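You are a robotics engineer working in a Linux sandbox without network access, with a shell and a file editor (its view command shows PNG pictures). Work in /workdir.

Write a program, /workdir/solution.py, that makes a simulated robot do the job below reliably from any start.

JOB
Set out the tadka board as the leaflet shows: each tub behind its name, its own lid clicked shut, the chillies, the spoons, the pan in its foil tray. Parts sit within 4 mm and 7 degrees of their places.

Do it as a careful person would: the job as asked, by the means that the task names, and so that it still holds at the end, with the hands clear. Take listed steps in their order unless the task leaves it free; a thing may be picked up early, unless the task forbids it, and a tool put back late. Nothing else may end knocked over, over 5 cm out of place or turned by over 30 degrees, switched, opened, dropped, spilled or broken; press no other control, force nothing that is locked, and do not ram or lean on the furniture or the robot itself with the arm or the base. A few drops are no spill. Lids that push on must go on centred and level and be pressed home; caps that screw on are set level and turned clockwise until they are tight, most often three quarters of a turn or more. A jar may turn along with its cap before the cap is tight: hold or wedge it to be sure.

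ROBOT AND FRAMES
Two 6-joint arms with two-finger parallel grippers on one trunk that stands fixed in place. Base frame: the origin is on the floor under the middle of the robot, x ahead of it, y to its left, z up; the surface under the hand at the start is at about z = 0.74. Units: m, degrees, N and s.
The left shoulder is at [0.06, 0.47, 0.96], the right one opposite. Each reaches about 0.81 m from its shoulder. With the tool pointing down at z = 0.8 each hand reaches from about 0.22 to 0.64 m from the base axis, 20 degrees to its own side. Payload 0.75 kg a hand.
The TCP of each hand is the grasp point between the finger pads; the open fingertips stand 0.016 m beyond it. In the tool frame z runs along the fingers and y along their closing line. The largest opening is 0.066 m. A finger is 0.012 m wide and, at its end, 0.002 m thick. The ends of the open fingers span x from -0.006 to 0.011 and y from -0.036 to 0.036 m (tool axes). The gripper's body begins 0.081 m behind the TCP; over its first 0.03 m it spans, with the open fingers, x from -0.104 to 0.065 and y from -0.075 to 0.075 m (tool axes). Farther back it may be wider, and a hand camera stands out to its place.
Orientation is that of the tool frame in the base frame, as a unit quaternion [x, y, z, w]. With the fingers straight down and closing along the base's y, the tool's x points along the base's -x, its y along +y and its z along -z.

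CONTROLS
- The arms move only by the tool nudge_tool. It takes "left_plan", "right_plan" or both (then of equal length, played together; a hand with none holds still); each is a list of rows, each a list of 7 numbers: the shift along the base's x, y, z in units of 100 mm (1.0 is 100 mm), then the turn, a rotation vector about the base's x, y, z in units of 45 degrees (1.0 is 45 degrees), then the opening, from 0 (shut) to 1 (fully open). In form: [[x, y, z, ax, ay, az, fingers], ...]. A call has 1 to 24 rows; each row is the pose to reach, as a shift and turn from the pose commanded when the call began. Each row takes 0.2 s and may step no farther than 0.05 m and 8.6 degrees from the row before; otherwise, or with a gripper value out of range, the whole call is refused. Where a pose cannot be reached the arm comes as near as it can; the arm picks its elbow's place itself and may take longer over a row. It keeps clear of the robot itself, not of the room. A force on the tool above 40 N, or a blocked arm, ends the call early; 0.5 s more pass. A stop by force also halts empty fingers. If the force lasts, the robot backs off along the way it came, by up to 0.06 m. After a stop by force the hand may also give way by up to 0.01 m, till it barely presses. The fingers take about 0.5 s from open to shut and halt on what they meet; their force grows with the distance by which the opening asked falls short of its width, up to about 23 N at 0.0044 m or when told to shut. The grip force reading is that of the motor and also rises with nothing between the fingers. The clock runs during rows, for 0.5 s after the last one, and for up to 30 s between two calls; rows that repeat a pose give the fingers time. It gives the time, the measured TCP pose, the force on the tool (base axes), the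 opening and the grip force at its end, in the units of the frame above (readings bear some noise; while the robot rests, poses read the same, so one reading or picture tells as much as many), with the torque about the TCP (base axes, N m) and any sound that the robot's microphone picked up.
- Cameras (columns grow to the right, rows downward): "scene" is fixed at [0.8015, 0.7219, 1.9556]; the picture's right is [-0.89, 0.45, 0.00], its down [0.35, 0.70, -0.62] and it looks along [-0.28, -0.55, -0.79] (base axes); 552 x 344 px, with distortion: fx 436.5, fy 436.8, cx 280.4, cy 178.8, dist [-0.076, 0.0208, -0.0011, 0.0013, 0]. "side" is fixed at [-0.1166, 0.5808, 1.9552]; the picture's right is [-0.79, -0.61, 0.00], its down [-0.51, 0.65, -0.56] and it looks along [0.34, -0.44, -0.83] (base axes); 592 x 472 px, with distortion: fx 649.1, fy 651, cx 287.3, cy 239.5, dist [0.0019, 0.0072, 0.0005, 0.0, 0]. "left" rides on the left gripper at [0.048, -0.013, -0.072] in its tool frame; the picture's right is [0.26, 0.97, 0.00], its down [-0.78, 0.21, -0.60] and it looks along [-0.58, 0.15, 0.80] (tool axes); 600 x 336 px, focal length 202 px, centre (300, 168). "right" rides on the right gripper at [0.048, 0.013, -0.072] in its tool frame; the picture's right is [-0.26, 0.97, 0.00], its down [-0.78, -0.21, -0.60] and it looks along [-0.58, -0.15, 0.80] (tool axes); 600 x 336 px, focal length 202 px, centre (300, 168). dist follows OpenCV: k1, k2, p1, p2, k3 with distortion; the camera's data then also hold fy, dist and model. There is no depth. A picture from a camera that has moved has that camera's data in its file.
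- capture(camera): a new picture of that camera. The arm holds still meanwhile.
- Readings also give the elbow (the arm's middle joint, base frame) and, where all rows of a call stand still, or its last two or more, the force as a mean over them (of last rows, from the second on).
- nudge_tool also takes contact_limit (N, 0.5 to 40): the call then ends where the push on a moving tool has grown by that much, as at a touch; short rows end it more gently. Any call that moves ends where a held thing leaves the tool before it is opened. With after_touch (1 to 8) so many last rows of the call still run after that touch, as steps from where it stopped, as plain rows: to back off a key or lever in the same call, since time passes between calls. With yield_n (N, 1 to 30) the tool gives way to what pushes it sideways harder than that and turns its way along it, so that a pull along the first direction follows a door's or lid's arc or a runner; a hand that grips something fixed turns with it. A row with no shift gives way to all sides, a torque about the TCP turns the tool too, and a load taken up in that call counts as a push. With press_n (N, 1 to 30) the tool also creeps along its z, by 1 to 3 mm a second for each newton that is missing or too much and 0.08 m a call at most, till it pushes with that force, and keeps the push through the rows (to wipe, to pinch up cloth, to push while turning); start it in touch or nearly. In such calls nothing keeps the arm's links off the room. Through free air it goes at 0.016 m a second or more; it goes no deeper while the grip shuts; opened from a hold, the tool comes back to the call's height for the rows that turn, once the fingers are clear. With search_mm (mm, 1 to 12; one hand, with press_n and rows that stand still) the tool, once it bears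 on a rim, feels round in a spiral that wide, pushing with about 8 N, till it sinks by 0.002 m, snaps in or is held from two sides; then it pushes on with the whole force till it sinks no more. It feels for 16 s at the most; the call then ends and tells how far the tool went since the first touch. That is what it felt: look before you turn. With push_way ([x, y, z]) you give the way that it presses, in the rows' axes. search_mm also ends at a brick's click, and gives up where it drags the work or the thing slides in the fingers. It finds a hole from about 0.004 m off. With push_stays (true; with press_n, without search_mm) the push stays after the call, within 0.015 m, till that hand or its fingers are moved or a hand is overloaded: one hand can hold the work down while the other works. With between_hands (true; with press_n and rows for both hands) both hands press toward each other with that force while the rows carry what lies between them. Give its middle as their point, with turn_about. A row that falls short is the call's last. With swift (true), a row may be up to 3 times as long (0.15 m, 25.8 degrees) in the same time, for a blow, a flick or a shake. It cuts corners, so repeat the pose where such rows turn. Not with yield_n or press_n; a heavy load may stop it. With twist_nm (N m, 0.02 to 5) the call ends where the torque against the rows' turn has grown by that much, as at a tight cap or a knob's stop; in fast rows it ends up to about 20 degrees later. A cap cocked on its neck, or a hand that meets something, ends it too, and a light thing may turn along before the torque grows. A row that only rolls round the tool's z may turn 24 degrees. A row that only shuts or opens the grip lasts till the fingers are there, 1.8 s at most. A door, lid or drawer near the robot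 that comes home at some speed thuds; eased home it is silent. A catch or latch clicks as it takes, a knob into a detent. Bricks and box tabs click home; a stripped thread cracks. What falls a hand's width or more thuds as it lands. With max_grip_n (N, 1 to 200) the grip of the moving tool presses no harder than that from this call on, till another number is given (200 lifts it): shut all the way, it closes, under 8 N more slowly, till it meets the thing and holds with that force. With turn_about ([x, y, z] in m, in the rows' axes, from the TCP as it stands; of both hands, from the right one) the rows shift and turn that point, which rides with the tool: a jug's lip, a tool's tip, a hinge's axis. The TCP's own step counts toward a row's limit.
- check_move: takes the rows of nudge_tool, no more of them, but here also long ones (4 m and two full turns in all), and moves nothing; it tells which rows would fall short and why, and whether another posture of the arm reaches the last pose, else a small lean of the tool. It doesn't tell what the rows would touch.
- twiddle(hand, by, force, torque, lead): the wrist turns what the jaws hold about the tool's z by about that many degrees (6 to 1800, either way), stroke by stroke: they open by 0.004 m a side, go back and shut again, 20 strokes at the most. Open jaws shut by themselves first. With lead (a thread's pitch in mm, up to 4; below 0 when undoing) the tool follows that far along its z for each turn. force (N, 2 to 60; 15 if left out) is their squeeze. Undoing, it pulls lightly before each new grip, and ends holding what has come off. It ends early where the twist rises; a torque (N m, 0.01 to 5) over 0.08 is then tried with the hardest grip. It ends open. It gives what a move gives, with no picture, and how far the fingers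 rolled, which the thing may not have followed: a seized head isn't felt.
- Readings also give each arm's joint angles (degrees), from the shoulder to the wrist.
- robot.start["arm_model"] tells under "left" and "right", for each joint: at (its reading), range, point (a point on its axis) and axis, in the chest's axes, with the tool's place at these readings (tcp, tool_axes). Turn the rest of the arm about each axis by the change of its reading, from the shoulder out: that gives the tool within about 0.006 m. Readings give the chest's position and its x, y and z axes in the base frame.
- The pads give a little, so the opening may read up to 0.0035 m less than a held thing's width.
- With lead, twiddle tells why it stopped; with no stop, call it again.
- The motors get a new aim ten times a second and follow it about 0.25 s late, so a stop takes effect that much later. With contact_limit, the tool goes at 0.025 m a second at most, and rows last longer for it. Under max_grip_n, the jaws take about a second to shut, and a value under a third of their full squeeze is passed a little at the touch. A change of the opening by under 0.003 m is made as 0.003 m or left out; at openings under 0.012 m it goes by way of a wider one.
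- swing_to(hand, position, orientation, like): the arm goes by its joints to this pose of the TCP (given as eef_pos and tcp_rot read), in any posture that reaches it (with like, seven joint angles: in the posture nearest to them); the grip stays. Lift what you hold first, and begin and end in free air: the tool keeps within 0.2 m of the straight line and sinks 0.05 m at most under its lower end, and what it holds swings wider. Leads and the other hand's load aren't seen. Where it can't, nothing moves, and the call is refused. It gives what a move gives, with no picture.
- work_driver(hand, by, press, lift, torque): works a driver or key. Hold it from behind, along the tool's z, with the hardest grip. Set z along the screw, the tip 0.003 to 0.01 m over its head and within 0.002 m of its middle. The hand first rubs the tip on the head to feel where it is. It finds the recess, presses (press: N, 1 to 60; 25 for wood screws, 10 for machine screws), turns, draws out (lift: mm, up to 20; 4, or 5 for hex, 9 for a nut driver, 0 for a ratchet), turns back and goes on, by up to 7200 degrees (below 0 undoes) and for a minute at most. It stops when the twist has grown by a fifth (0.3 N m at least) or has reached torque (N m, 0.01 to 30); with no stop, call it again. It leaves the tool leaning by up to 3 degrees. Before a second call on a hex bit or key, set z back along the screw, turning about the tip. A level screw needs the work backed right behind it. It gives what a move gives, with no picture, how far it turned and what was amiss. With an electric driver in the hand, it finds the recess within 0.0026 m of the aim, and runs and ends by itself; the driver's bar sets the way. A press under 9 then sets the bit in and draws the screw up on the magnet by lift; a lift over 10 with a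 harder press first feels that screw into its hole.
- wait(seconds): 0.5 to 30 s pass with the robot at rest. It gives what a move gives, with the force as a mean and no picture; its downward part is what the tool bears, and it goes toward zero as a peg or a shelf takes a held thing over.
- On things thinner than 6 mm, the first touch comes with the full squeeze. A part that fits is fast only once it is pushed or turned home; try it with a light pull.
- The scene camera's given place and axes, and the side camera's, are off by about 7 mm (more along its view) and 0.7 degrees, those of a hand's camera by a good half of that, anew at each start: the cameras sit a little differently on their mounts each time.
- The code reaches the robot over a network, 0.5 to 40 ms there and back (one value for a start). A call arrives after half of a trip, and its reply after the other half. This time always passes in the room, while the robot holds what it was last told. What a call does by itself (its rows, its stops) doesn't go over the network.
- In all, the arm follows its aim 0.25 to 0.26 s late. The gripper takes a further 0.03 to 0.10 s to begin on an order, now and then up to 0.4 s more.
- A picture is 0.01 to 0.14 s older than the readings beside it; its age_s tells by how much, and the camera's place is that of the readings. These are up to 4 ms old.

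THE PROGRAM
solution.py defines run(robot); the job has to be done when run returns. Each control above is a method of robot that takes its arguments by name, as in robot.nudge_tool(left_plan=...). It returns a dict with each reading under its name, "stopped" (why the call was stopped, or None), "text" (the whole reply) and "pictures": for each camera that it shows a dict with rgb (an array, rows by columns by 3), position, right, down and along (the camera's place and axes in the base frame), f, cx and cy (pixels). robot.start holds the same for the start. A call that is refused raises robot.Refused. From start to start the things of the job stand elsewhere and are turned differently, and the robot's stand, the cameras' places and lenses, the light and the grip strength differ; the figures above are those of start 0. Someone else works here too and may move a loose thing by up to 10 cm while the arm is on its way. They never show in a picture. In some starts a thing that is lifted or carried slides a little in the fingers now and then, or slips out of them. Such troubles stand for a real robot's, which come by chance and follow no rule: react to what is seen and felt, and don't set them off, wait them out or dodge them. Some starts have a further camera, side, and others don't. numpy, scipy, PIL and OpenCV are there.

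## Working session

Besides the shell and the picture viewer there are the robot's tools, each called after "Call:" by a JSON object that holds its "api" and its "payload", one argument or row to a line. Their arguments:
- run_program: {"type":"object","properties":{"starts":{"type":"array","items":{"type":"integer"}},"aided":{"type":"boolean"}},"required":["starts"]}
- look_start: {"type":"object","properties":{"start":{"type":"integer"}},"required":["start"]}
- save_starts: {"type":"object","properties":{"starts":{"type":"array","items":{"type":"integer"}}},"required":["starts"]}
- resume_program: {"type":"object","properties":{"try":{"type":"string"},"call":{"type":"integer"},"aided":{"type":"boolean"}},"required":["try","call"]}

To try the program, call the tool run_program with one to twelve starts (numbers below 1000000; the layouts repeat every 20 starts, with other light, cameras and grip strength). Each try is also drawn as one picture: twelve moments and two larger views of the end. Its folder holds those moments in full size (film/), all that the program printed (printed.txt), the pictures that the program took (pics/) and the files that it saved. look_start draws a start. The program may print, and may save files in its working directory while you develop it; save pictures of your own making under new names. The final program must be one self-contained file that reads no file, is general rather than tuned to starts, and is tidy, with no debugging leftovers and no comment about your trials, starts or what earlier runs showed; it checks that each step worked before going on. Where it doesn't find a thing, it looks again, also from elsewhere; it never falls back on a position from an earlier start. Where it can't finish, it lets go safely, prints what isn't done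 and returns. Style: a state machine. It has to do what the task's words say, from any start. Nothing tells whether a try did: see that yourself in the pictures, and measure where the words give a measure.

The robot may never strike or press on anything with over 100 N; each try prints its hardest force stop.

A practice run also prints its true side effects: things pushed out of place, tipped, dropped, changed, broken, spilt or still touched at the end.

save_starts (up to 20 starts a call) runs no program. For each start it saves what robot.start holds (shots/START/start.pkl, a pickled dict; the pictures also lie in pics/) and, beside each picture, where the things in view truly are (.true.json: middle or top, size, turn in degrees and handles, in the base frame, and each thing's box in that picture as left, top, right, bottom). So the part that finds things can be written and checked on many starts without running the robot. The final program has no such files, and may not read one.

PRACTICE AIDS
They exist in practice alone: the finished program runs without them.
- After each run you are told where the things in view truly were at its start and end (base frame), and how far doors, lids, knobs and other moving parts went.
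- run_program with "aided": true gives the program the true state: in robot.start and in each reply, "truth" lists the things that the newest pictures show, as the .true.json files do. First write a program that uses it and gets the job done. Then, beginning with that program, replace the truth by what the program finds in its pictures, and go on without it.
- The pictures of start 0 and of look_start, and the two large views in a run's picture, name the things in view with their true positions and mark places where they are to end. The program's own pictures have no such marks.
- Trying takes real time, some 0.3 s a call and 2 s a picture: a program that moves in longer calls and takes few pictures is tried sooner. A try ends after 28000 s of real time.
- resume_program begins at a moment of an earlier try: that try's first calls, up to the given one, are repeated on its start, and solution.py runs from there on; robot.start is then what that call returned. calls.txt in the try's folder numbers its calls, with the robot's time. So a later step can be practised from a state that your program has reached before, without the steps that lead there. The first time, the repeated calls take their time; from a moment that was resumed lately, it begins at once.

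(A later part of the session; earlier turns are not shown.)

```bash
cd /workdir/dev; python3 - <<'E'
from ed import sub
sub('30_','''    def loosen(self, sag''','''    def bend(self, q, push):
        """How far the joints give when the tool pushes with this force."""
        return push @ forward(self.hand, q)[1][3:] / self.STIFFNESS

    def loosen(self, sag''')
sub('30_','''    def aims_along(self, tools):''','''    def aims_along(self, tools, push=NO_PUSH):''')
sub('30_','''        return [self.servo.aim_for(q, change) for q, change in zip(joints[1:], changes)], changes[-1]
''','''        return [self.servo.aim_for(q + self.servo.bend(q, push), change)
                for q, change in zip(joints[1:], changes)], changes[-1]
''')
sub('30_','''    def move(self, *corners, stride=0.03, free=True, **options):''','''    def move(self, *corners, stride=0.03, free=True, push=NO_PUSH):''')
sub('30_','''        aims, change = self.aims_along(tools)
        self.send(aims, **options)
''','''        aims, change = self.aims_along(tools, push)
        self.send(aims)
''')
sub('30_','''        bend = -force * forward(self.hand, q)[1][5] / self.servo.STIFFNESS
''','''        bend = self.servo.bend(q, -force * UP)
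''')
sub('10_','''UP = np.array([0.0, 0.0, 1.0])
''','''UP = np.array([0.0, 0.0, 1.0])
NO_PUSH = np.zeros(3)
''')
sub('26_','''        """Its poses, in the frame of its place, from just above that down into it; it is held at the grip."""''','''        """Poses and pushes, in the frame of its place, from just above that down into it; it is held at the grip."""''')
sub('26_','return [pose(height * UP) for height in heights]','return [(pose(height * UP), NO_PUSH) for height in heights]')
sub('26_','''        stages = ((13, -4, 20), (13, -4, 9), (12, 1, 0), (6, 2, -1), (0, 1, -2))
        return [twisted(np.eye(4), np.r_[np.cross(UP, away) * tilt * DEG, (away * shift + UP * height) * MM], 0.06 * away)
                for tilt, shift, height in stages]
''','''        across = np.cross(UP, away)
        return [(twisted(np.eye(4), np.r_[across * tilt * DEG, (away * shift + UP * height) * MM], 0.06 * away),
                 force * away) for tilt, shift, height, force in self.STAGES]
''')
sub('26_','''    clouds = (rings((60.5, 0), (60.5, 27)),)
''','''    STAGES = ((10, -4, 20, 0), (10, -4, 3, 0), (10, 0, 3, 2), (4, 0, 3, 2), (0, 0, 1, 2), (0, 0, -2, 0))
    clouds = (rings((60.5, 0), (60.5, 27)),)
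''')
sub('60_','''    def tools_in(self, nudge=(0.0, 0.0)):
        """The tool's poses on the held part's way into its target."""
        if not self.holds():
            raise Setback("it has slipped out")
        stages = self.part.way_in(apply(inverse(self.held), FINGERTIP))
        return self.scene.board.place @ shifted(self.transfer.target, (*nudge, 0)) @ np.array(stages) @ inverse(self.held)
''','''    def way_in(self, nudge=(0.0, 0.0)):
        """The tool's poses and pushes on the held part's way into its target."""
        if not self.holds():
            raise Setback("it has slipped out")
        target = self.scene.board.place @ shifted(self.transfer.target, (*nudge, 0))
        stages, pushes = zip(*self.part.way_in(apply(inverse(self.held), FINGERTIP)))
        return target @ np.array(stages) @ inverse(self.held), np.array(pushes) @ target[:3, :3].T

    def above(self, nudge=(0.0, 0.0)):
        return self.way_in(nudge)[0][0]
''')
sub('60_','''        tools = self.tools_in(nudge)
        for tool in tools[1:]:
            arm.move(tool, stride=0.007, free=False)
''','''        tools, pushes = self.way_in(nudge)
        for tool, push in zip(tools[1:], pushes[1:]):
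            arm.move(tool, stride=0.007, free=False, push=push)
''')
sub('60_','raised(self.tools_in()[0], 12 * MM)','raised(self.above(), 12 * MM)')
sub('60_','self.tools_in(nudge)[0]','self.above(nudge)')
sub('/workdir/dev/trace.py','s.tools_in()[-1]','s.way_in()[0][-1]')
sub('/workdir/exp/x2.py','[shifted(p,sh) for p in _wi(s,grip)]','[(shifted(p,sh),f) for p,f in _wi(s,grip)]')
sub('/workdir/exp/x2.py','_OFF=[(0,0),(2.5,0),(0,2.5),(-2.5,0),(0,-2.5),(0,0),(3,3),(-3,-3)]','_OFF=[(0,0),(0,0),(0,0),(0,1.5),(0,-1.5),(0,0)]')
E
cat > fo7.py <<'E'
from util import *
import sys
run=os.path.basename(glob.glob(f'../runs/{sys.argv[1]}*')[0]); R,L,F=rec(run); B=None; last=None; out=''
for k,(n,a,r) in enumerate(L):
    b=truth_of(r,'board'); B=b or B; t=truth_of(r,'foil')
    if n=='nudge_tool' and 'max_grip_n' in a: out+=f'\n{k} grasp:'
    if n=='nudge_tool' and t and B and t['centre'][2]<.786:
        c=apply(inverse(board_truth([B])),t['centre'])/MM-[-73,-60,0]; h='left' if 'left_plan' in a else 'right'
        key=f"({c[0]:.0f},{c[1]:.0f},{c[2]:.0f})t{t['tilt']}"+('o' if r[h+'_gripper_width']>.008 else '')
        if key!=last and norm(c[:2])<25: out+=' '+key
        last=key
print(out.replace('-0,','0,'))
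E
cd ..; python3 dev/build.py dev/trace.py exp/res.py exp/x2.py
```

```text
(no output)
```

Call:
{"api": "resume_program", "payload": {
  "try": "015_start41",
  "call": 215,
  "aided": true
}}

```text
start 41: the program ran to its end; ended at 428 s after 45 calls; force stops 0; side effects: none; picture: runs/020_start41/film.png
truly, at the start (base frame, m): tadka board middle [0.483, 0.03, 0.771], turned -87.0 degrees; ghee tub middle [0.607, -0.195, 0.773], turned -90.0 degrees; hing tub middle [0.527, -0.195, 0.773], turned -90.0 degrees; cumin tub middle [0.607, -0.355, 0.773], turned -90.0 degrees; mustard tub middle [0.527, -0.275, 0.773], turned -90.0 degrees; garlic tub middle [0.539, -0.364, 0.773], turned 158.0 degrees; turmeric tub middle [0.596, -0.288, 0.773], turned 118.0 degrees; large ghee spoon middle [0.609, 0.313, 0.818], turned -92.0 degrees; medium cumin spoon middle [0.61, 0.417, 0.811], turned -92.0 degrees; small hing spoon middle [0.606, 0.366, 0.806], turned -92.0 degrees; foil drip tray middle [0.505, 0.426, 0.762], turned -92.0 degrees; black tadka pan middle [0.377, 0.386, 0.77], turned -84.0 degrees; whole chilli middle [0.433, 0.294, 0.755], turned -101.0 degrees; whole chilli middle [0.485, 0.291, 0.755], turned -92.0 degrees; whole chilli middle [0.538, 0.289, 0.755], turned -83.0 degrees; yellow lid middle [0.367, -0.275, 0.755], turned 90.0 degrees
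truly, at the end (base frame, m): tadka board middle [0.408, 0.003, 0.771], turned -90.0 degrees; ghee tub middle [0.607, -0.195, 0.773], turned -90.0 degrees; hing tub middle [0.527, -0.195, 0.773], turned -90.0 degrees; cumin tub middle [0.422, -0.034, 0.776], turned -94.0 degrees; mustard tub middle [0.527, -0.275, 0.773], turned -90.0 degrees; garlic tub middle [0.539, -0.364, 0.773], turned 157.0 degrees; turmeric tub middle [0.613, -0.263, 0.773], turned 119.0 degrees; large ghee spoon middle [0.609, 0.313, 0.818], turned -92.0 degrees; medium cumin spoon middle [0.61, 0.417, 0.811], turned -92.0 degrees; small hing spoon middle [0.605, 0.366, 0.806], turned -92.0 degrees; foil drip tray middle [0.348, 0.099, 0.778], turned -132.0 degrees; black tadka pan middle [0.377, 0.386, 0.77], turned -84.0 degrees; whole chilli middle [0.46, 0.036, 0.774], turned 0.0 degrees; whole chilli middle [0.485, 0.291, 0.755], turned -92.0 degrees; whole chilli middle [0.538, 0.289, 0.755], turned -83.0 degrees; yellow lid middle [0.367, -0.275, 0.755], turned 90.0 degrees
Setback on trying to bring it over its place (foil tray): the left arm was stopped: stopped in row 14 (left hand): the held thing left the tool; the commanded pose is now the measured one
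Not done: ghee tub, hing tub, mustard tub, garlic tub, turmeric tub, yellow lid, green lid, black lid, white lid, blue lid, left chilli, middle chilli, medium spoon, small spoon, large spoon, foil tray, pan
```

```bash
cd /workdir; grep "head\|RESULT\|lower\|  w \|!!\|miss" runs/020*/log.txt | sed 's/change.*miss/miss/' | cut -c1-120; cd dev; python3 fo7.py 020
```

```text
  left head -60->-150 lean 10 off 0mm 0d cpu 1.2
  w 2.4 g 5.6
  lower [0. 0.] -> 2.1 r[0.2 0.1 0.1] s[-0.8 -0.2  4.1] [-6.2, 8.5, 4.9]
  refit foil tray p8 ok 0.78/223 miss r[-0.2  3.6 -0. ] s[-0.4 -0.2  5. ] 
  RESULT (0, 0) (array([ 0.3, -0.9,  6. ]), 7) PLAN False
  left head -75->60 lean 7 off 0mm 135d cpu 3.9
  refit foil tray p11 ok 0.76/253 miss r[-0.7  4.2 -0. ] s[-0.1 -0.2  5.2] 
  w 3.0 g 6.6
  !! Setback the left arm was stopped: stopped in row 14 (left hand): the held thing left the tool; the commanded pose i

9 grasp: (2,1,13)t11 (-2,-2,12)t11 (-1,-1,8)t5 (0,-1,5)t5 (1,-1,5)t5 (2,-1,6)t7o
40 grasp: (1,0,6)t7 (-23,0,12)t13 (-23,0,12)t13o
```

```bash
cd /workdir/dev; cat > fo4.py <<'E'
from util import *
run='020_start41'; R,L,F=rec(run); ims=[]
for n in (5,6,7,8,9,10):
    v=vw(run,n); t=truth_of(L[v.r['call']][2],'foil'); c=apply(v.r['board'],(*RECESS,0.004)); im,pr=closeup(v,c,.17,420,.9); text(im,f"{n} {t['tilt']}")
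    o=Outline().arc((*RECESS,0),.063,72).placed(v.r['board']); dots(im,pr(o.points),1,(0,255,0))
    o=Outline().arc((*RECESS,0.0135),.061,72).placed(v.r['board']); dots(im,pr(o.points),1,(255,0,0)); ims.append(im)
sheet('p',ims,3)
print([t for t in L[30][2]['truth'] if 'foil' in t['name']])
E
python3 fo4.py
```

```text
[{'name': 'foil drip tray', 'centre': [0.347, 0.074, 0.772], 'size': [0.122, 0.122, 0.027], 'yaw': -180.0, 'tilt': 7, 'foot_top_z': [0.751, 0.793]}]
```

View /workdir/view/p.png

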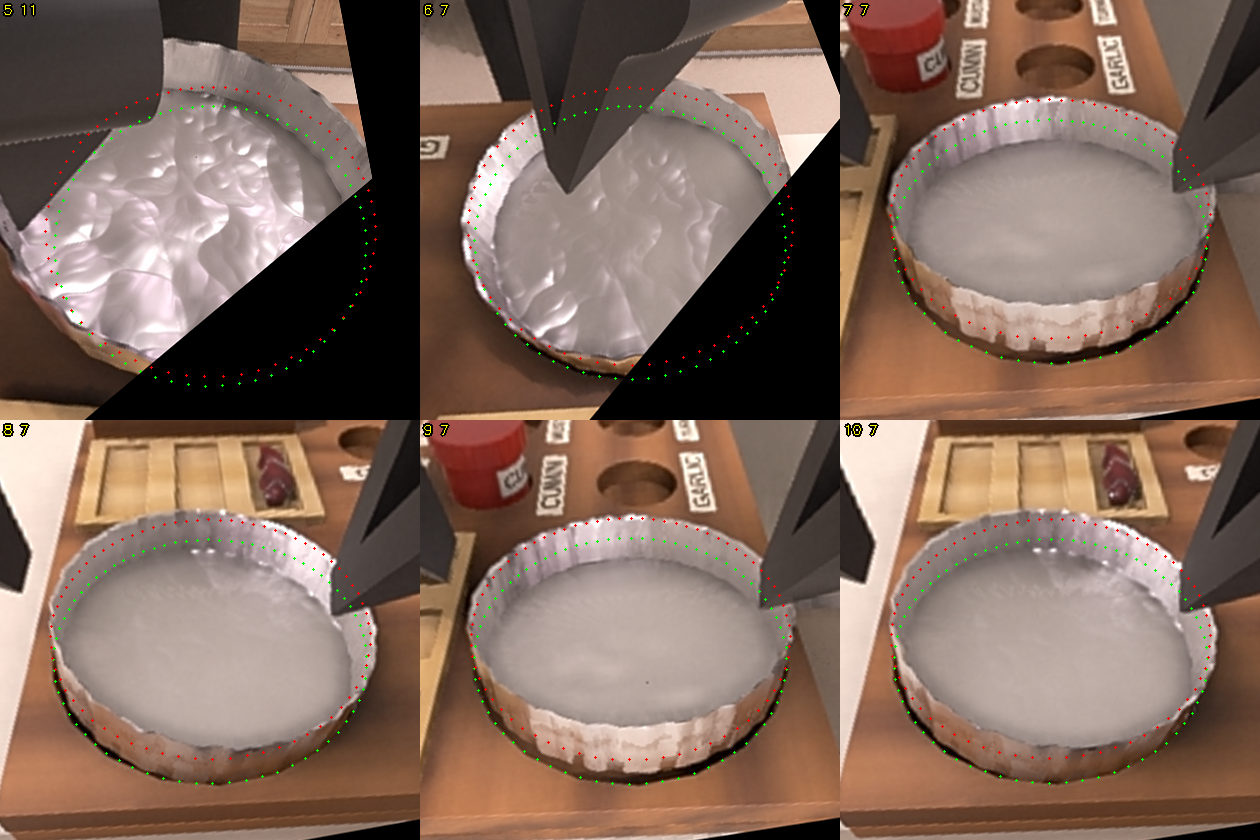

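```bash
cd /workdir/dev; cat > fo8.py <<'E'
from util import *
import sys
run=os.path.basename(glob.glob(f'../runs/{sys.argv[1]}*')[0]); R,L,F=rec(run); j=snap(run,-1); cal=j.calibration
r0=R[int(sys.argv[2])-1]; held=r0['held']; h=r0['hand']; G=r0['board']@Foil().goal
away=-unit(apply(inverse(held),FINGERTIP)*(1,1,0))
for k in range(r0['call'],r0['call']+int(sys.argv[3])):
    n,a,r=L[k]
    if n!='nudge_tool': continue
    T=tool_at(cal,h,r); P=T@held; t=truth_of(r,'foil'); A=P[:3,:3]@away; A=unit(A*(1,1,0)); S=np.cross(UP,A); M=np.array([A,S,UP])
    print(k,'exp c',(M@(apply(P,(0,0,.0135))-apply(G,(0,0,.0135)))/MM).round(1),'lean',(M@P[:3,2])[:2].round(3)/DEG,'| true',(M@(t['centre']-apply(G,(0,0,.0135)))/MM).round(1),t['tilt'],t['yaw'],t['foot_top_z'],'w',r[h+'_gripper_width'],r[h+'_grip_force'],(M@r[h+'_contact_force']).round(1))
E
python3 fo8.py 020 5 12
```

```text
15 exp c [-2.  -0.2 32.8] lean [ 9.74 -0.06] | true [-2.3 -1.1 32.3] 11 177.0 [0.769, 0.827] w 0.0024 6.4 [ 4.8  1.4 -0.3]
16 exp c [-1.5 -0.8 29.6] lean [9.97 0.17] | true [-1.9 -2.5 29.3] 11 177.0 [0.766, 0.824] w 0.0024 6.4 [-6.1 -1.2 -2.3]
17 exp c [-0.   0.3 29.1] lean [ 9.85 -0.11] | true [-0.1 -1.2 28.3] 11 177.0 [0.765, 0.823] w 0.0024 6.3 [-7.5 -0.7 -1.8]
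18 exp c [-0.4  0.2 29.6] lean [ 9.85 -0.06] | true [-0.1 -1.2 29.3] 11 177.0 [0.766, 0.824] w 0.0024 6.1 [-0.6 -0.  -1.9]
19 exp c [-0.6  0.5 13.9] lean [ 9.68 -0.17] | true [-1.  -0.7 13.3] 11 177.0 [0.75, 0.808] w 0.0024 6.8 [0.4 0.3 1.1]
20 exp c [ 4.   0.5 13. ] lean [9.51 0.06] | true [ 4.  -0.  12.3] 11 178.0 [0.749, 0.807] w 0.0027 6.1 [-9.1 -1.3 -2.5]
21 exp c [2.5 1.1 8.6] lean [3.78 0.06] | true [ 2.6 -0.4  8.3] 5 178.0 [0.754, 0.795] w 0.0024 6.1 [3.5 2.  1. ]
22 exp c [1.7 1.2 4. ] lean [-0.23  0.17] | true [1.7 0.1 5.3] 5 178.0 [0.749, 0.792] w 0.0024 6.2 [5.2 1.7 2.5]
23 exp c [0.4 1.  2.4] lean [-0.23 -0.  ] | true [0.9 0.5 5.3] 5 178.0 [0.75, 0.792] w 0.0027 6.9 [10.4  1.3  4.9]
24 exp c [0.5 1.2 2.3] lean [-0.34  0.17] | true [0.  1.  6.3] 7 -180.0 [0.751, 0.793] w 0.0237 0.1 [0.3 0.3 0.1]
25 exp c [-0.5 -8.2 50.3] lean [-0.46  0.11] | true [0.  1.  6.3] 7 -180.0 [0.751, 0.793] w 0.0237 0.0 [ 0.5 -0.2 -1.4]
```

```bash
cd /workdir; cat > exp/x3.py <<'E'
_K=[0]
def _tr(s):
    for n,k,r in s.robot.log[::-1]:
        for t in r.get('truth') or []:
            if 'foil' in t['name']: return (apply(inverse(s.scene.board.place),t['centre'])[:3]/MM-[-73,-60,0]).round(1),t['tilt']
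def _check(s):
    arm,part=s.transfer.arm,s.part
    _log('  RESULT placed',_tr(s))
    top=apply(s.scene.board.place@part.goal,3*MM*UP)
    outward=math.atan2(*(top-shoulder(arm.hand))[1::-1])
    tool=pose(top,tool_rotation(outward,10*DEG))@pose(-FINGER_EDGES[1])
    arm.opening=14*MM
    s.travel(arm,raised(tool,.045)); arm.move(raised(tool,.015))
    arm.move(raised(tool,2*MM),stride=.006,free=False)
    def rep(t): _log('  RESULT',t,_tr(s),_fmt(twist_between(tool,arm.tool)),arm.reply[arm.hand+'_contact_force']); return _tr(s)[1]<2 and _tr(s)[0][2]<2
    ok=rep('touch')
    for force in (2,4,6,8,11):
        if ok: break
        contact=raised(tool,max(0,arm.tool[2,3]-tool[2,3]))
        arm.push_down(contact,force); ok=rep(f'push {force}')
        if not ok and force in (4,8) and _K[0]%2==0:
            q=arm.joints(contact); aims=[]
            for a in np.arange(13)*math.pi/4:
                b=arm.servo.bend(q,-force*UP+2.5*bearings(a)*(a<9)); aims.append(arm.servo.aim_for(q+b,b))
            arm.send(aims); ok=rep(f'wiggle {force}')
    arm.move(raised(tool,.02),backed(tool,.06),stride=.02,free=False); rep('off')
    arm.set_opening(FULL_OPENING); s.calibration.loosen_board(1*MM)
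    views=[s.look(arm)]; views=s.overview()+views; s.scene.refit(part,views)
    _K[0]+=1; s.tries.clear()
    return State.PLAN if _K[0]<4 and ok else State.END
Job.check=_check
Job.recover=lambda s: State.END
E
python3 dev/build.py dev/trace.py exp/res.py exp/x3.py
```

```text
(no output)
```

Call:
{"api": "resume_program", "payload": {
  "try": "015_start41",
  "call": 215,
  "aided": true
}}

```text
start 41: the program ran to its end; ended at 420 s after 47 calls; force stops 0; side effects: none; picture: runs/021_start41/film.png
truly, at the start (base frame, m): tadka board middle [0.483, 0.03, 0.771], turned -87.0 degrees; ghee tub middle [0.607, -0.195, 0.773], turned -90.0 degrees; hing tub middle [0.527, -0.195, 0.773], turned -90.0 degrees; cumin tub middle [0.607, -0.355, 0.773], turned -90.0 degrees; mustard tub middle [0.527, -0.275, 0.773], turned -90.0 degrees; garlic tub middle [0.539, -0.364, 0.773], turned 158.0 degrees; turmeric tub middle [0.596, -0.288, 0.773], turned 118.0 degrees; large ghee spoon middle [0.609, 0.313, 0.818], turned -92.0 degrees; medium cumin spoon middle [0.61, 0.417, 0.811], turned -92.0 degrees; small hing spoon middle [0.606, 0.366, 0.806], turned -92.0 degrees; foil drip tray middle [0.505, 0.426, 0.762], turned -92.0 degrees; black tadka pan middle [0.377, 0.386, 0.77], turned -84.0 degrees; whole chilli middle [0.433, 0.294, 0.755], turned -101.0 degrees; whole chilli middle [0.485, 0.291, 0.755], turned -92.0 degrees; whole chilli middle [0.538, 0.289, 0.755], turned -83.0 degrees; yellow lid middle [0.367, -0.275, 0.755], turned 90.0 degrees
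truly, at the end (base frame, m): tadka board middle [0.408, 0.003, 0.771], turned -90.0 degrees; ghee tub middle [0.607, -0.195, 0.773], turned -90.0 degrees; hing tub middle [0.527, -0.195, 0.773], turned -90.0 degrees; cumin tub middle [0.422, -0.034, 0.776], turned -94.0 degrees; mustard tub middle [0.527, -0.275, 0.773], turned -90.0 degrees; garlic tub middle [0.539, -0.364, 0.773], turned 157.0 degrees; turmeric tub middle [0.613, -0.263, 0.773], turned 119.0 degrees; large ghee spoon middle [0.609, 0.313, 0.818], turned -92.0 degrees; medium cumin spoon middle [0.61, 0.417, 0.811], turned -92.0 degrees; small hing spoon middle [0.605, 0.366, 0.806], turned -92.0 degrees; foil drip tray middle [0.347, 0.076, 0.77], turned 177.0 degrees; black tadka pan middle [0.377, 0.386, 0.77], turned -84.0 degrees; whole chilli middle [0.46, 0.036, 0.774], turned 0.0 degrees; whole chilli middle [0.485, 0.291, 0.755], turned -92.0 degrees; whole chilli middle [0.538, 0.289, 0.755], turned -83.0 degrees; yellow lid middle [0.367, -0.275, 0.755], turned 90.0 degrees
Not done: ghee tub, hing tub, mustard tub, garlic tub, turmeric tub, yellow lid, green lid, black lid, white lid, blue lid, left chilli, middle chilli, medium spoon, small spoon, large spoon, foil tray, pan
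```

```bash
cd /workdir; grep "head\|RESULT\|lower\|  w \|!!\|miss" runs/021*/log.txt | sed 's/change.*miss/miss/' | cut -c1-120
```

```text
  left head -60->-150 lean 10 off 0mm 0d cpu 1.3
  w 2.4 g 5.3
  lower [0. 0.] -> 34.4 r[-9.5 -5.3  0.2] s[ 1.1  0.4 36.4] [0.7, -1.0, 0.5]
  lower [0.  1.2] -> -1.0 r[0.1 0.4 0.7] s[1.4 0.7 1. ] [-1.1, 1.0, 6.7]
  RESULT placed (array([-1.6, -0.9,  5. ]), 5)
  RESULT touch (array([-0.6, -0.9,  4. ]), 5) r[-0.1 -0.1  0.1] s[ 0.4 -1.   5.7] [-1.3, 3.9, 11.4]
  RESULT push 2 (array([-0.6, -0.9,  3. ]), 4) r[-0.  -0.1 -0.1] s[ 0.2 -0.8  5.7] [0.4, -0.7, 7.1]
  RESULT push 4 (array([-0.6, -0.9,  3. ]), 4) r[ 0.  -0.  -0.2] s[ 0.  -0.7  5.6] [1.1, -2.3, 8.8]
  RESULT wiggle 4 (array([-0.6, -0.9,  3. ]), 4) r[ 0.4  0.1 -0.3] s[-1.2 -0.3  5.5] [1.6, -1.9, 12.2]
  RESULT push 6 (array([-0.6, -0.9,  3. ]), 4) r[ 0.3 -0.1 -0.4] s[-1.2 -0.1  5.5] [0.2, -1.1, 12.8]
  RESULT push 8 (array([-1.6, -0.9,  3. ]), 4) r[ 0.3 -0.1 -0.4] s[-1.2 -0.   5.5] [0.4, -2.6, 13.1]
  RESULT wiggle 8 (array([-1.6, -0.9,  3. ]), 4) r[ 0.3  0.1 -0.8] s[-3.2 -0.5  5.3] [-0.2, -1.9, 15.4]
  RESULT push 11 (array([-1.6, -0.9,  3. ]), 4) r[ 0.3  0.1 -0.8] s[-3.1 -0.4  5.3] [1.0, -2.4, 18.6]
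  RESULT off (array([-1.6, -0.9,  4. ]), 5) r[0.1 0.  0.1] s[-6.1  8.8 57.3] [3.2, -3.7, -1.8]
  refit foil tray p10 ok 0.84/241 miss r[2.2 3.4 0. ] s[1.9 1.  2.4] 
```

```bash
cd /workdir/dev; python3 fo8.py 021 5 9 | cut -c1-150; python3 - <<'E'
from util import *
R,L,F=rec('021_start41')
for k in range(14,24):
    n,a,r=L[k]
    if n=='nudge_tool': print(k,len(a['left_plan']),(np.array(a['left_plan'][-1][:3])*100).round(1),r['left_eef_pos'],r['time'],r['stopped'],r['text'][:0])
E
cd ..; python3 - <<'E'
s=open('exp/x3.py').read()
s=s.replace("""    top=apply(s.scene.board.place@part.goal,3*MM*UP)
""","""    arm.set_opening(FULL_OPENING); views=[s.look(arm)]; views=s.overview()+views; s.scene.refit(part,views)
    high=-unit(part.place[:3,2]*(1,1,0)); top=apply(s.scene.board.place@part.goal,2*MM*UP)+44*MM*high
""").replace("""    tool=pose(top,tool_rotation(outward,10*DEG))@pose(-FINGER_EDGES[1])
    arm.opening=14*MM
    s.travel(arm,raised(tool,.045)); arm.move(raised(tool,.015))
    arm.move(raised(tool,2*MM),stride=.006,free=False)
""","""    tool=pose(top,from_rotvec(np.cross(high,UP)*12*DEG)@tool_rotation(outward,5*DEG))@pose(-FINGER_EDGES[1])
    arm.opening=2*MM
    s.travel(arm,raised(tool,.055)); arm.move(raised(tool,.022))
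    arm.move(raised(tool,6*MM),stride=.006,free=False)
""").replace("force in (4,8) and _K[0]%2==0","force in (6,)").replace("(2,4,6,8,11)","(2,4,6,9)").replace("_K[0]<4 and ok","_K[0]<5 and ok")
open('exp/x3.py','w').write(s)
E
python3 dev/build.py dev/trace.py exp/res.py exp/x3.py
```

```text
16 exp c [-4.9 -1.  23.5] lean [10.83  0.06] | true [-5.5 -2.8 23.3] 12 177.0 [0.758, 0.819] w 0.0024 6.1 [-1.2 -0.1  0.5]
17 exp c [-2.3 -0.9 37. ] lean [10.66  0.17] | true [-2.7 -2.  36.3] 12 177.0 [0.772, 0.832] w 0.0024 5.6 [-1.5 -0.5 -2.5]
19 exp c [-3.2 -1.1 39.3] lean [10.71  0.11] | true [-4.1 -2.4 38.3] 12 177.0 [0.774, 0.834] w 0.0024 5.7 [ 4.6  1.6 -0.8]
20 exp c [-3.9 -0.9 34. ] lean [10.71  0.11] | true [-4.1 -2.4 33.3] 12 177.0 [0.769, 0.829] w 0.0024 6.0 [2.7 0.6 0.3]
21 exp c [-2.8 -1.4 32.3] lean [10.37  0.17] | true [-3.2 -2.9 31.3] 11 177.0 [0.768, 0.827] w 0.0024 5.3 [ 4.8  1.7 -0.3]
22 exp c [-1.4 -1.3 30.1] lean [ 9.8  -0.06] | true [-1.9 -2.5 29.3] 11 177.0 [0.767, 0.824] w 0.0024 5.5 [ 5.   1.8 -0.8]
14 1 [ 3.  -3.5 18. ] [0.3751, 0.0281, 0.8242] 377.6 None 
16 4 [ -2.2   1.4 -24.1] [0.3785, 0.0254, 0.8188] 379.2 None 
17 1 [ 2.1 -3.4 34.2] [0.377, 0.0274, 0.8321] 379.9 None 
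19 1 [  1.9   0.9 -11.7] [0.3774, 0.0266, 0.8345] 380.8 None 
20 1 [-1.2  1.7 -8.9] [0.3777, 0.026, 0.8292] 381.6 None 
21 1 [-0.6  1.3 -1.5] [0.3777, 0.0271, 0.8272] 382.3 None 
22 1 [-0.7 -0.6 -0.5] [0.377, 0.0279, 0.8245] 383.1 None 
```

Call:
{"api": "resume_program", "payload": {
  "try": "015_start41",
  "call": 215,
  "aided": true
}}

```text
start 41: the program ran to its end; ended at 419 s after 44 calls; force stops 0; side effects: none; picture: runs/022_start41/film.png
truly, at the start (base frame, m): tadka board middle [0.483, 0.03, 0.771], turned -87.0 degrees; ghee tub middle [0.607, -0.195, 0.773], turned -90.0 degrees; hing tub middle [0.527, -0.195, 0.773], turned -90.0 degrees; cumin tub middle [0.607, -0.355, 0.773], turned -90.0 degrees; mustard tub middle [0.527, -0.275, 0.773], turned -90.0 degrees; garlic tub middle [0.539, -0.364, 0.773], turned 158.0 degrees; turmeric tub middle [0.596, -0.288, 0.773], turned 118.0 degrees; large ghee spoon middle [0.609, 0.313, 0.818], turned -92.0 degrees; medium cumin spoon middle [0.61, 0.417, 0.811], turned -92.0 degrees; small hing spoon middle [0.606, 0.366, 0.806], turned -92.0 degrees; foil drip tray middle [0.505, 0.426, 0.762], turned -92.0 degrees; black tadka pan middle [0.377, 0.386, 0.77], turned -84.0 degrees; whole chilli middle [0.433, 0.294, 0.755], turned -101.0 degrees; whole chilli middle [0.485, 0.291, 0.755], turned -92.0 degrees; whole chilli middle [0.538, 0.289, 0.755], turned -83.0 degrees; yellow lid middle [0.367, -0.275, 0.755], turned 90.0 degrees
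truly, at the end (base frame, m): tadka board middle [0.408, 0.003, 0.771], turned -90.0 degrees; ghee tub middle [0.607, -0.195, 0.773], turned -90.0 degrees; hing tub middle [0.527, -0.195, 0.773], turned -90.0 degrees; cumin tub middle [0.422, -0.034, 0.776], turned -94.0 degrees; mustard tub middle [0.527, -0.275, 0.773], turned -90.0 degrees; garlic tub middle [0.539, -0.364, 0.773], turned 157.0 degrees; turmeric tub middle [0.613, -0.263, 0.773], turned 119.0 degrees; large ghee spoon middle [0.609, 0.313, 0.818], turned -92.0 degrees; medium cumin spoon middle [0.61, 0.417, 0.811], turned -92.0 degrees; small hing spoon middle [0.605, 0.366, 0.806], turned -92.0 degrees; foil drip tray middle [0.347, 0.076, 0.77], turned 176.0 degrees; black tadka pan middle [0.377, 0.386, 0.77], turned -84.0 degrees; whole chilli middle [0.46, 0.036, 0.774], turned 0.0 degrees; whole chilli middle [0.485, 0.291, 0.755], turned -92.0 degrees; whole chilli middle [0.538, 0.289, 0.755], turned -83.0 degrees; yellow lid middle [0.367, -0.275, 0.755], turned 90.0 degrees
Not done: ghee tub, hing tub, mustard tub, garlic tub, turmeric tub, yellow lid, green lid, black lid, white lid, blue lid, left chilli, middle chilli, medium spoon, small spoon, large spoon, foil tray, pan
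```

```bash
cd /workdir; grep "head\|RESULT\|lower\|  w \|!!\|miss" runs/022*/log.txt | sed 's/change.*miss/miss/' | cut -c1-120
```

```text
  left head -60->-150 lean 10 off 0mm 0d cpu 1.3
  w 2.4 g 6.0
  lower [0. 0.] -> 1.7 r[-0.1  0.1  0.7] s[ 0.4 -0.5  3.7] [-6.6, 8.0, 7.0]
  RESULT placed (array([-0.5,  0.1,  7. ]), 7)
  refit foil tray p8 ok 0.63/222 0.63/222 miss r[-1.6  0.7 -0. ] s[ 0.1 -0.9  3.3] 
  RESULT touch (array([-1.5, -0.9,  5. ]), 5) r[-0.  -0.1  0.1] s[0.2 0.1 6.1] [-0.1, 0.9, 3.8]
  RESULT push 2 (array([-1.5, -0.9,  4. ]), 5) r[ 0.  -0.4  0.1] s[0.5 0.6 5.4] [-0.3, -1.2, 3.9]
  RESULT push 4 (array([-1.5, -0.9,  4. ]), 5) r[ 0.2 -0.4 -0.1] s[0.6 1.2 5.1] [-1.5, 1.5, 8.8]
  RESULT push 6 (array([-1.5, -0.9,  4. ]), 5) r[ 0.3 -0.5 -0.3] s[0.9 1.2 4.9] [-0.4, 1.7, 12.3]
  RESULT wiggle 6 (array([-1.5, -0.9,  3. ]), 5) r[ 0.7 -0.3 -0.9] s[-2.3  1.1  4.4] [-3.5, 3.9, 15.2]
  RESULT push 9 (array([-1.5, -0.9,  3. ]), 6) r[ 0.5 -0.3 -0.9] s[-2.   1.   4.1] [-3.4, 4.0, 19.3]
  RESULT off (array([-1.5, -0.9,  4. ]), 5) r[0.2 0.1 0.2] s[ 7.2  0.1 58.1] [-0.3, 0.8, -2.0]
  refit foil tray p11 ok 0.84/246 miss r[3.7 1.2 0. ] s[1.7 1.8 2.7] 
```

```bash
cd /workdir; cat > exp/x3.py <<'E'
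_K=[0]
def _tr(s):
    for n,k,r in s.robot.log[::-1]:
        for t in r.get('truth') or []:
            if 'foil' in t['name']: return (apply(inverse(s.scene.board.place),t['centre'])[:3]/MM-[-73,-60,0]).round(1),t['tilt']
def _check(s):
    arm,part=s.transfer.arm,s.part
    _log('  RESULT placed',_tr(s))
    arm.set_opening(FULL_OPENING); views=[s.look(arm)]; views=s.overview()+views; s.scene.refit(part,views)
    def rep(t): _log('  RESULT',t,_tr(s),f'z {(arm.tool[2,3]-tool[2,3])/MM:.1f}',arm.reply[arm.hand+'_contact_force'][2]); return _tr(s)[1]<2 and _tr(s)[0][2]<2
    ok=_tr(s)[1]<2; arm.opening=2*MM
    for k,a in enumerate((120,210,300,30,165,255,345,75)):
        if ok: break
        high=s.scene.board.place[:3,:3]@bearings(a*DEG); top=apply(s.scene.board.place@part.goal,5*MM*UP)+45*MM*high
        outward=math.atan2(*(top-shoulder(arm.hand))[1::-1])
        tool=pose(top,from_rotvec(np.cross(high,UP)*12*DEG)@tool_rotation(outward,5*DEG))@pose(-FINGER_EDGES[1])
        if k==0: s.travel(arm,raised(tool,.055))
        arm.move(raised(tool,.02))
        arm.move(raised(tool,2*MM),stride=.005,free=False); ok=rep(f'{a} touch')
        if not ok: arm.push_down(tool,3 if k<4 else 6); ok=rep(f'{a} push')
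        arm.move(raised(tool,.02),stride=.01,free=False)
    if arm.tool[2,3]<.8: arm.move(raised(arm.tool,.04))
    arm.set_opening(FULL_OPENING); s.calibration.loosen_board(1*MM); part.place=s.scene.board.place@part.goal
    views=[s.look(arm)]; views=s.overview()+views; s.scene.refit(part,views)
    _K[0]+=1; s.tries.clear()
    return State.PLAN if _K[0]<4 and ok else State.END
Job.check=_check
Job.recover=lambda s: State.END
E
python3 dev/build.py dev/trace.py exp/res.py exp/x3.py; cat dev/harness.py | head -30
```

```text
import pickle, time, numpy as np
class Rec:
    """logs calls and replies; pictures are stored by the runner itself"""
    def __init__(s,robot):
        s._r=robot; s.start=robot.start; s.Refused=robot.Refused; s.log=[('start',{},s.strip(robot.start))]
    def strip(s,r):
        r=dict(r); r['pictures']={k:{a:b for a,b in v.items() if a!='rgb'} for k,v in r.get('pictures',{}).items()}; return r
    def __getattr__(s,n):
        f=getattr(s._r,n)
        def call(**k):
            r=f(**k); s.log.append((n,k,s.strip(r))); return r
        return call
    def dump(s): pickle.dump(s.log,open('log.pkl','wb'))
```

Call:
{"api": "resume_program", "payload": {
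  "try": "015_start41",
  "call": 215,
  "aided": true
}}

```text
start 41: the program ran to its end; ended at 372 s after 11 calls; force stops 0; side effects: none; picture: runs/023_start41/film.png
truly, at the start (base frame, m): tadka board middle [0.483, 0.03, 0.771], turned -87.0 degrees; ghee tub middle [0.607, -0.195, 0.773], turned -90.0 degrees; hing tub middle [0.527, -0.195, 0.773], turned -90.0 degrees; cumin tub middle [0.607, -0.355, 0.773], turned -90.0 degrees; mustard tub middle [0.527, -0.275, 0.773], turned -90.0 degrees; garlic tub middle [0.539, -0.364, 0.773], turned 158.0 degrees; turmeric tub middle [0.596, -0.288, 0.773], turned 118.0 degrees; large ghee spoon middle [0.609, 0.313, 0.818], turned -92.0 degrees; medium cumin spoon middle [0.61, 0.417, 0.811], turned -92.0 degrees; small hing spoon middle [0.606, 0.366, 0.806], turned -92.0 degrees; foil drip tray middle [0.505, 0.426, 0.762], turned -92.0 degrees; black tadka pan middle [0.377, 0.386, 0.77], turned -84.0 degrees; whole chilli middle [0.433, 0.294, 0.755], turned -101.0 degrees; whole chilli middle [0.485, 0.291, 0.755], turned -92.0 degrees; whole chilli middle [0.538, 0.289, 0.755], turned -83.0 degrees; yellow lid middle [0.367, -0.275, 0.755], turned 90.0 degrees
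truly, at the end (base frame, m): tadka board middle [0.408, 0.003, 0.771], turned -90.0 degrees; ghee tub middle [0.607, -0.195, 0.773], turned -90.0 degrees; hing tub middle [0.527, -0.195, 0.773], turned -90.0 degrees; cumin tub middle [0.422, -0.034, 0.776], turned -94.0 degrees; mustard tub middle [0.527, -0.275, 0.773], turned -90.0 degrees; garlic tub middle [0.539, -0.364, 0.773], turned 157.0 degrees; turmeric tub middle [0.613, -0.263, 0.773], turned 119.0 degrees; large ghee spoon middle [0.609, 0.313, 0.818], turned -92.0 degrees; medium cumin spoon middle [0.61, 0.417, 0.811], turned -92.0 degrees; small hing spoon middle [0.605, 0.366, 0.806], turned -92.0 degrees; foil drip tray middle [0.521, 0.439, 0.762], turned -93.0 degrees; black tadka pan middle [0.377, 0.386, 0.77], turned -84.0 degrees; whole chilli middle [0.485, 0.291, 0.755], turned -92.0 degrees; whole chilli middle [0.538, 0.289, 0.755], turned -83.0 degrees; yellow lid middle [0.367, -0.275, 0.755], turned 90.0 degrees; green lid middle [0.44, -0.37, 0.755], turned 178.0 degrees
Setback on trying to bring it over its place (foil tray): the left arm was stopped: stopped in row 6 (left hand): the held thing left the tool; the commanded pose is now the measured one
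Not done: ghee tub, hing tub, mustard tub, garlic tub, turmeric tub, yellow lid, green lid, black lid, white lid, blue lid, left chilli, middle chilli, medium spoon, small spoon, large spoon, foil tray, pan
```

```bash
cd /workdir; grep "head\|RESULT\|lower\|  w \|!!\|miss" runs/023*/log.txt | sed 's/change.*miss/miss/;s/array//' | cut -c1-120
```

```text
  left head -60->-150 lean 10 off 0mm 0d cpu 1.3
  w 2.4 g 6.1
  !! Setback the left arm was stopped: stopped in row 6 (left hand): the held thing left the tool; the commanded pose is
```

```bash
cd /workdir; sed -i 's/^Job.recover=.*/Job.open_parts=lambda s: [s.scene.foil] if s.tries[State.RECOVER]<3 else []\nJob.inspect=lambda s: State.END/' exp/x3.py; python3 dev/build.py dev/trace.py exp/res.py exp/x3.py
cat > dev/replay.py <<'E'
"""replay(run, hook): runs that try's own solution.py on its recorded replies"""
import os,glob,pickle,cv2,types,sys,tempfile
class Stop(BaseException): pass
def replay(run,hook=None,until=10**9):
    d=glob.glob(f'/workdir/runs/{run}*')[0]; L=pickle.load(open(d+'/log.pkl','rb'))
    F=[f for f in sorted(glob.glob(d+'/pics/*.png'),key=lambda f:int(os.path.basename(f).split('_')[0])) if not os.path.basename(f).startswith('000_')]
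    F=F[len(F)-sum(n=='capture' for n,_,_ in L):]
    class R:
        class Refused(Exception): pass
        k=0; p=0; start=L[0][2]
        def __getattr__(s,n):
            def call(**a):
                s.k+=1
                if s.k>=min(until,len(L)): raise Stop
                m,b,r=L[s.k]; assert m==n,(s.k,m,n); r=dict(r)
                if n=='capture': c=a['camera']; r['pictures']={c:dict(r['pictures'][c],rgb=cv2.imread(F[s.p])[...,::-1].copy())}; s.p+=1
                return r
            return call
    os.chdir(tempfile.mkdtemp()); M=types.ModuleType('sol'); sys.modules['sol']=M; exec(compile(open(d+'/solution.py').read(),'sol','exec'),M.__dict__)
    robot=R(); M.ROBOT=robot
    if hook: hook(M)
    try: M._run(M.Rec(robot))
    except Stop: pass
    return M
E
cat > dev/rp1.py <<'E'
from replay import *
def hook(M):
    np=M.np; f=M.Arm.move
    def g(s,*c,**k):
        q0=s.q.copy(); f(s,*c,**k); sv=s.servo; lag=M.joints_for(s.hand,sv.aim)-s.q
        print(M.ROBOT.k,'miss',(M.twist_between(c[-1],s.tool)[3:]/M.MM).round(1),'dq',((s.q-q0)/M.DEG)[1:3].round(2),'lag',(lag/M.DEG)[1:3].round(2),'sag',(sv.sag/M.DEG)[1:3].round(2),'play',(sv.play/M.DEG)[1:3].round(2))
    M.Arm.move=g; np.set_printoptions(precision=2)
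replay('021',hook,27)
E
cd dev; python3 rp1.py
```

```text
1 miss [1.8 1.1 3.2] dq [-32.41  54.91] lag [-0.51 -0.85] sag [-1.26 -0.3 ] play [0.73 0.45]
3 miss [0.4 0.9 1.8] dq [0.04 0.23] lag [-0.26 -0.76] sag [-0.99 -0.32] play [0.73 0.45]
5 miss [-2.1 -0.8 -1. ] dq [ 18.76 -27.62] lag [-0.13 -1.18] sag [-0.88 -0.68] play [0.73 0.45]
8 miss [ 1.4 -0.1 -0. ] dq [5.51 0.31] lag [-0.32 -0.7 ] sag [-0.88 -0.68] play [0.73 0.45]
10 miss [-2.6 -0.6 -6.3] dq [-1.77 -0.2 ] lag [-2.41 -0.54] sag [-0.88 -0.68] play [0.73 0.45]
11 miss [-1.9  0.4 -1.6] dq [  2.3  -11.73] lag [-0.19 -1.33] sag [-0.94 -0.84] play [0.73 0.45]
13 miss [-0.1 -0.7 -1.6] dq [1.21 0.29] lag [-0.39 -0.39] sag [-1.11 -0.78] play [0.73 0.46]
14 miss [-0.5  0.1 -0.5] dq [ 0.15 -0.54] lag [-2.13 -0.45] sag [-2.26 -0.68] play [0.75 0.53]
16 miss [ 2.8 -2.7 11. ] dq [0.41 0.5 ] lag [-0.64  0.44] sag [-2.26 -0.68] play [0.75 0.53]
17 miss [ 1.4 -0.5  7.3] dq [-1.58  0.14] lag [-2.15 -0.88] sag [-2.26 -0.68] play [0.75 0.53]
19 miss [ 0.6 -1.4  9.7] dq [-0.05 -0.39] lag [-0.46 -1.24] sag [-1.54 -0.64] play [0.75 0.52]
20 miss [ 0.9 -2.   4.4] dq [0.59 0.01] lag [-0.34 -0.81] sag [-1.34 -0.72] play [0.75 0.53]
21 miss [ 0.9 -0.9  2.4] dq [0.19 0.  ] lag [-0.32 -0.95] sag [-1.25 -0.76] play [0.75 0.53]
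22 miss [ 0.2 -0.1 -0.3] dq [ 0.43 -0.29] lag [-0.65 -0.73] sag [-1.21 -0.57] play [0.75 0.52]
24 miss [-0.3 -0.6  0.5] dq [1.33 0.97] lag [-0.38 -0.16] sag [-1.21 -0.57] play [0.75 0.52]
25 miss [-1.3  0.3 -0.7] dq [-0.51  1.09] lag [-2.03  0.31] sag [-1.21 -0.57] play [0.75 0.52]
26 miss [-1.4  1.4  0.5] dq [ 5.62 -9.13] lag [-0.39 -0.77] sag [-1.21 -0.57] play [0.75 0.52]
```

Call:
{"api": "resume_program", "payload": {
  "try": "015_start41",
  "call": 215,
  "aided": true
}}

```text
start 41: the program ran to its end; ended at 704 s after 221 calls; force stops 1, the hardest at 40 N; side effects: none; picture: runs/024_start41/film.png
truly, at the start (base frame, m): tadka board middle [0.483, 0.03, 0.771], turned -87.0 degrees; ghee tub middle [0.607, -0.195, 0.773], turned -90.0 degrees; hing tub middle [0.527, -0.195, 0.773], turned -90.0 degrees; cumin tub middle [0.607, -0.355, 0.773], turned -90.0 degrees; mustard tub middle [0.527, -0.275, 0.773], turned -90.0 degrees; garlic tub middle [0.539, -0.364, 0.773], turned 158.0 degrees; turmeric tub middle [0.596, -0.288, 0.773], turned 118.0 degrees; large ghee spoon middle [0.609, 0.313, 0.818], turned -92.0 degrees; medium cumin spoon middle [0.61, 0.417, 0.811], turned -92.0 degrees; small hing spoon middle [0.606, 0.366, 0.806], turned -92.0 degrees; foil drip tray middle [0.505, 0.426, 0.762], turned -92.0 degrees; black tadka pan middle [0.377, 0.386, 0.77], turned -84.0 degrees; whole chilli middle [0.433, 0.294, 0.755], turned -101.0 degrees; whole chilli middle [0.485, 0.291, 0.755], turned -92.0 degrees; whole chilli middle [0.538, 0.289, 0.755], turned -83.0 degrees; yellow lid middle [0.367, -0.275, 0.755], turned 90.0 degrees
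truly, at the end (base frame, m): tadka board middle [0.406, 0.007, 0.771], turned -90.0 degrees; ghee tub middle [0.607, -0.195, 0.773], turned -90.0 degrees; hing tub middle [0.527, -0.195, 0.773], turned -90.0 degrees; cumin tub middle [0.42, -0.031, 0.776], turned -94.0 degrees; mustard tub middle [0.527, -0.275, 0.773], turned -90.0 degrees; garlic tub middle [0.539, -0.364, 0.773], turned 157.0 degrees; turmeric tub middle [0.613, -0.263, 0.773], turned 119.0 degrees; large ghee spoon middle [0.609, 0.313, 0.818], turned -92.0 degrees; medium cumin spoon middle [0.61, 0.417, 0.811], turned -92.0 degrees; small hing spoon middle [0.605, 0.366, 0.806], turned -92.0 degrees; foil drip tray middle [0.346, 0.078, 0.766], turned -103.0 degrees; black tadka pan middle [0.377, 0.386, 0.77], turned -84.0 degrees; whole chilli middle [0.458, 0.038, 0.774], turned 0.0 degrees; whole chilli middle [0.485, 0.291, 0.755], turned -92.0 degrees; whole chilli middle [0.538, 0.289, 0.755], turned -83.0 degrees; yellow lid middle [0.367, -0.275, 0.755], turned 90.0 degrees
Setback on trying to see that the part sits where it should (foil tray): the left arm was stopped: stopped in row 5 (left hand): the force on the tool passed its limit at 40 N (the readings are from after the stop); the commanded pose is now the measured one
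Setback on trying to take the part (foil tray): the fingers did not get round it
Not done: ghee tub, hing tub, mustard tub, garlic tub, turmeric tub, yellow lid, green lid, black lid, white lid, blue lid, left chilli, middle chilli, medium spoon, small spoon, large spoon, foil tray, pan
```

```bash
cd /workdir; grep "head\|RESULT\|lower\|  w \|!!\|miss\|search" runs/024*/log.txt | sed 's/change.*miss/miss/;s/array//' | cut -c1-120
```

```text
  left head -60->-150 lean 10 off 0mm 0d cpu 1.2
  w 2.4 g 5.6
  lower [0. 0.] -> 0.7 r[ 0.2  0.1 -0. ] s[-1.1 -0.4  2.7] [-6.4, 7.5, 5.6]
  RESULT placed (([0.5, 0.1, 7. ]), 7)
  refit foil tray p8 ok 0.80/255 miss r[ 6.5 -1.6  0. ] s[2.8 2.9 7. ] 
  RESULT 120 touch (([ 1.5, -1. ,  8. ]), 8) z 1.8 8.9
  RESULT 120 push (([ 1.5, -1. ,  8. ]), 9) z 1.6 15.1
  RESULT 210 touch (([ 1.5, -1. ,  6. ]), 7) z 2.7 9.5
  RESULT 210 push (([ 1.5, -1. ,  6. ]), 7) z 2.6 11.4
  RESULT 300 touch (([ 0.5, -1. ,  5. ]), 5) z 4.4 7.5
  RESULT 300 push (([ 0.5, -1. ,  6. ]), 6) z 1.2 8.9
  left head -120->-210 lean 10 off 0mm 90d cpu 3.1
  refit foil tray p11 ok 0.89/250 miss r[ 6.8 -0.5 -0.1] s[1.8 1.  6. ] 
  w 3.6 g 7.4
  lower [0. 0.] -> -0.7 r[ 0.1 -0.1  0.4] s[-0.1  0.4  1.3] [-0.2, 0.1, 3.6]
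  RESULT placed (([0.5, 0.1, 5. ]), 6)
  refit foil tray p16 ok 0.70/220 miss r[ -3.1  -0.8 -90. ] s[ 1.2 -1.4  2.8] 
  RESULT 120 touch (([ 0.7, -0. ,  5. ]), 6) z 3.5 1.6
  RESULT 120 push (([-0.3,  1. ,  6. ]), 7) z 1.1 10.4
  RESULT 210 touch (([ 0.7, -0. ,  4. ]), 4) z 6.4 4.1
  RESULT 210 push (([-0.3, -0. ,  0. ]), 1) z 1.5 13.5
  refit foil tray p19 ok 0.89/243 miss r[-0.3  0.1  0. ] s[ 1.2  0.2 -0.5] 
  left head 30->-105 lean 20 off 0mm 135d cpu 3.0
  refit foil tray p22 ok 0.91/254 miss r[-0.4 -0.  -0. ] s[ 1.2  0.2 -0.5] 
  w 3.6 g 10.8
  lower [0. 0.] -> -0.2 r[-0.3 -0.4 -0.3] s[ 1.9 -1.7  1.8] [2.2, -1.0, 1.3]
  RESULT placed (([ 0.8, -0.3, -1. ]), 0)
  refit foil tray p27 ok 0.90/254 miss r[  -0.1    0.3 -135. ] s[ 1.5 -0.2 -0.7] 
  refit foil tray p30 ok 0.90/257 miss r[0.2 0.1 0. ] s[ 1.4 -0.1 -0.6] 
  left head -165->60 lean 10 off 0mm 135d cpu 3.1
  refit foil tray p33 ok 0.88/254 miss r[-0.1  0.1 -0. ] s[ 1.2 -0.  -0.7] 
  w 2.4 g 6.2
  lower [0. 0.] -> 3.1 r[-0.1  0.3  0. ] s[-3.9 -2.7  5.1] [-8.0, 6.0, 4.4]
  RESULT placed (([-0.9, -0.9,  1. ]), 1)
  refit foil tray p38 ok 0.85/254 miss r[  -1.2    0.8 -135. ] s[ 1.4 -0.5  0.4] 
  refit foil tray p41 ok 0.87/257 miss r[ 0.   1.4 -0. ] s[ 1.7 -0.4  0.6] 
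  left head -90->-135 lean 9 off 0mm 45d cpu 3.3
  refit foil tray p44 ok 0.93/226 miss r[0.1 1.2 0. ] s[ 1.8 -0.   0.3] 
  !! Setback the fingers did not get round it
  left head -195->-105 lean 20 off 0mm 90d cpu 3.2
  refit foil tray p47 ok 0.91/255 miss r[0.1 0.2 0. ] s[ 1.8 -0.4 -0.7] 
  w 3.9 g 6.2
  lower [0. 0.] -> 0.4 r[-0.6 -0.2  0.6] s[ 2.7 -0.5  2.4] [0.3, 0.7, 4.7]
  RESULT placed (([-0.6, -1.3,  0. ]), 1)
  refit foil tray p52 ok 0.88/254 miss r[ 0.   0.7 90. ] s[ 1.1  0.  -0.5] 
  refit foil tray p55 ok 0.91/257 miss r[-0.4  0.1  0. ] s[ 1.   0.4 -0.5] 
```

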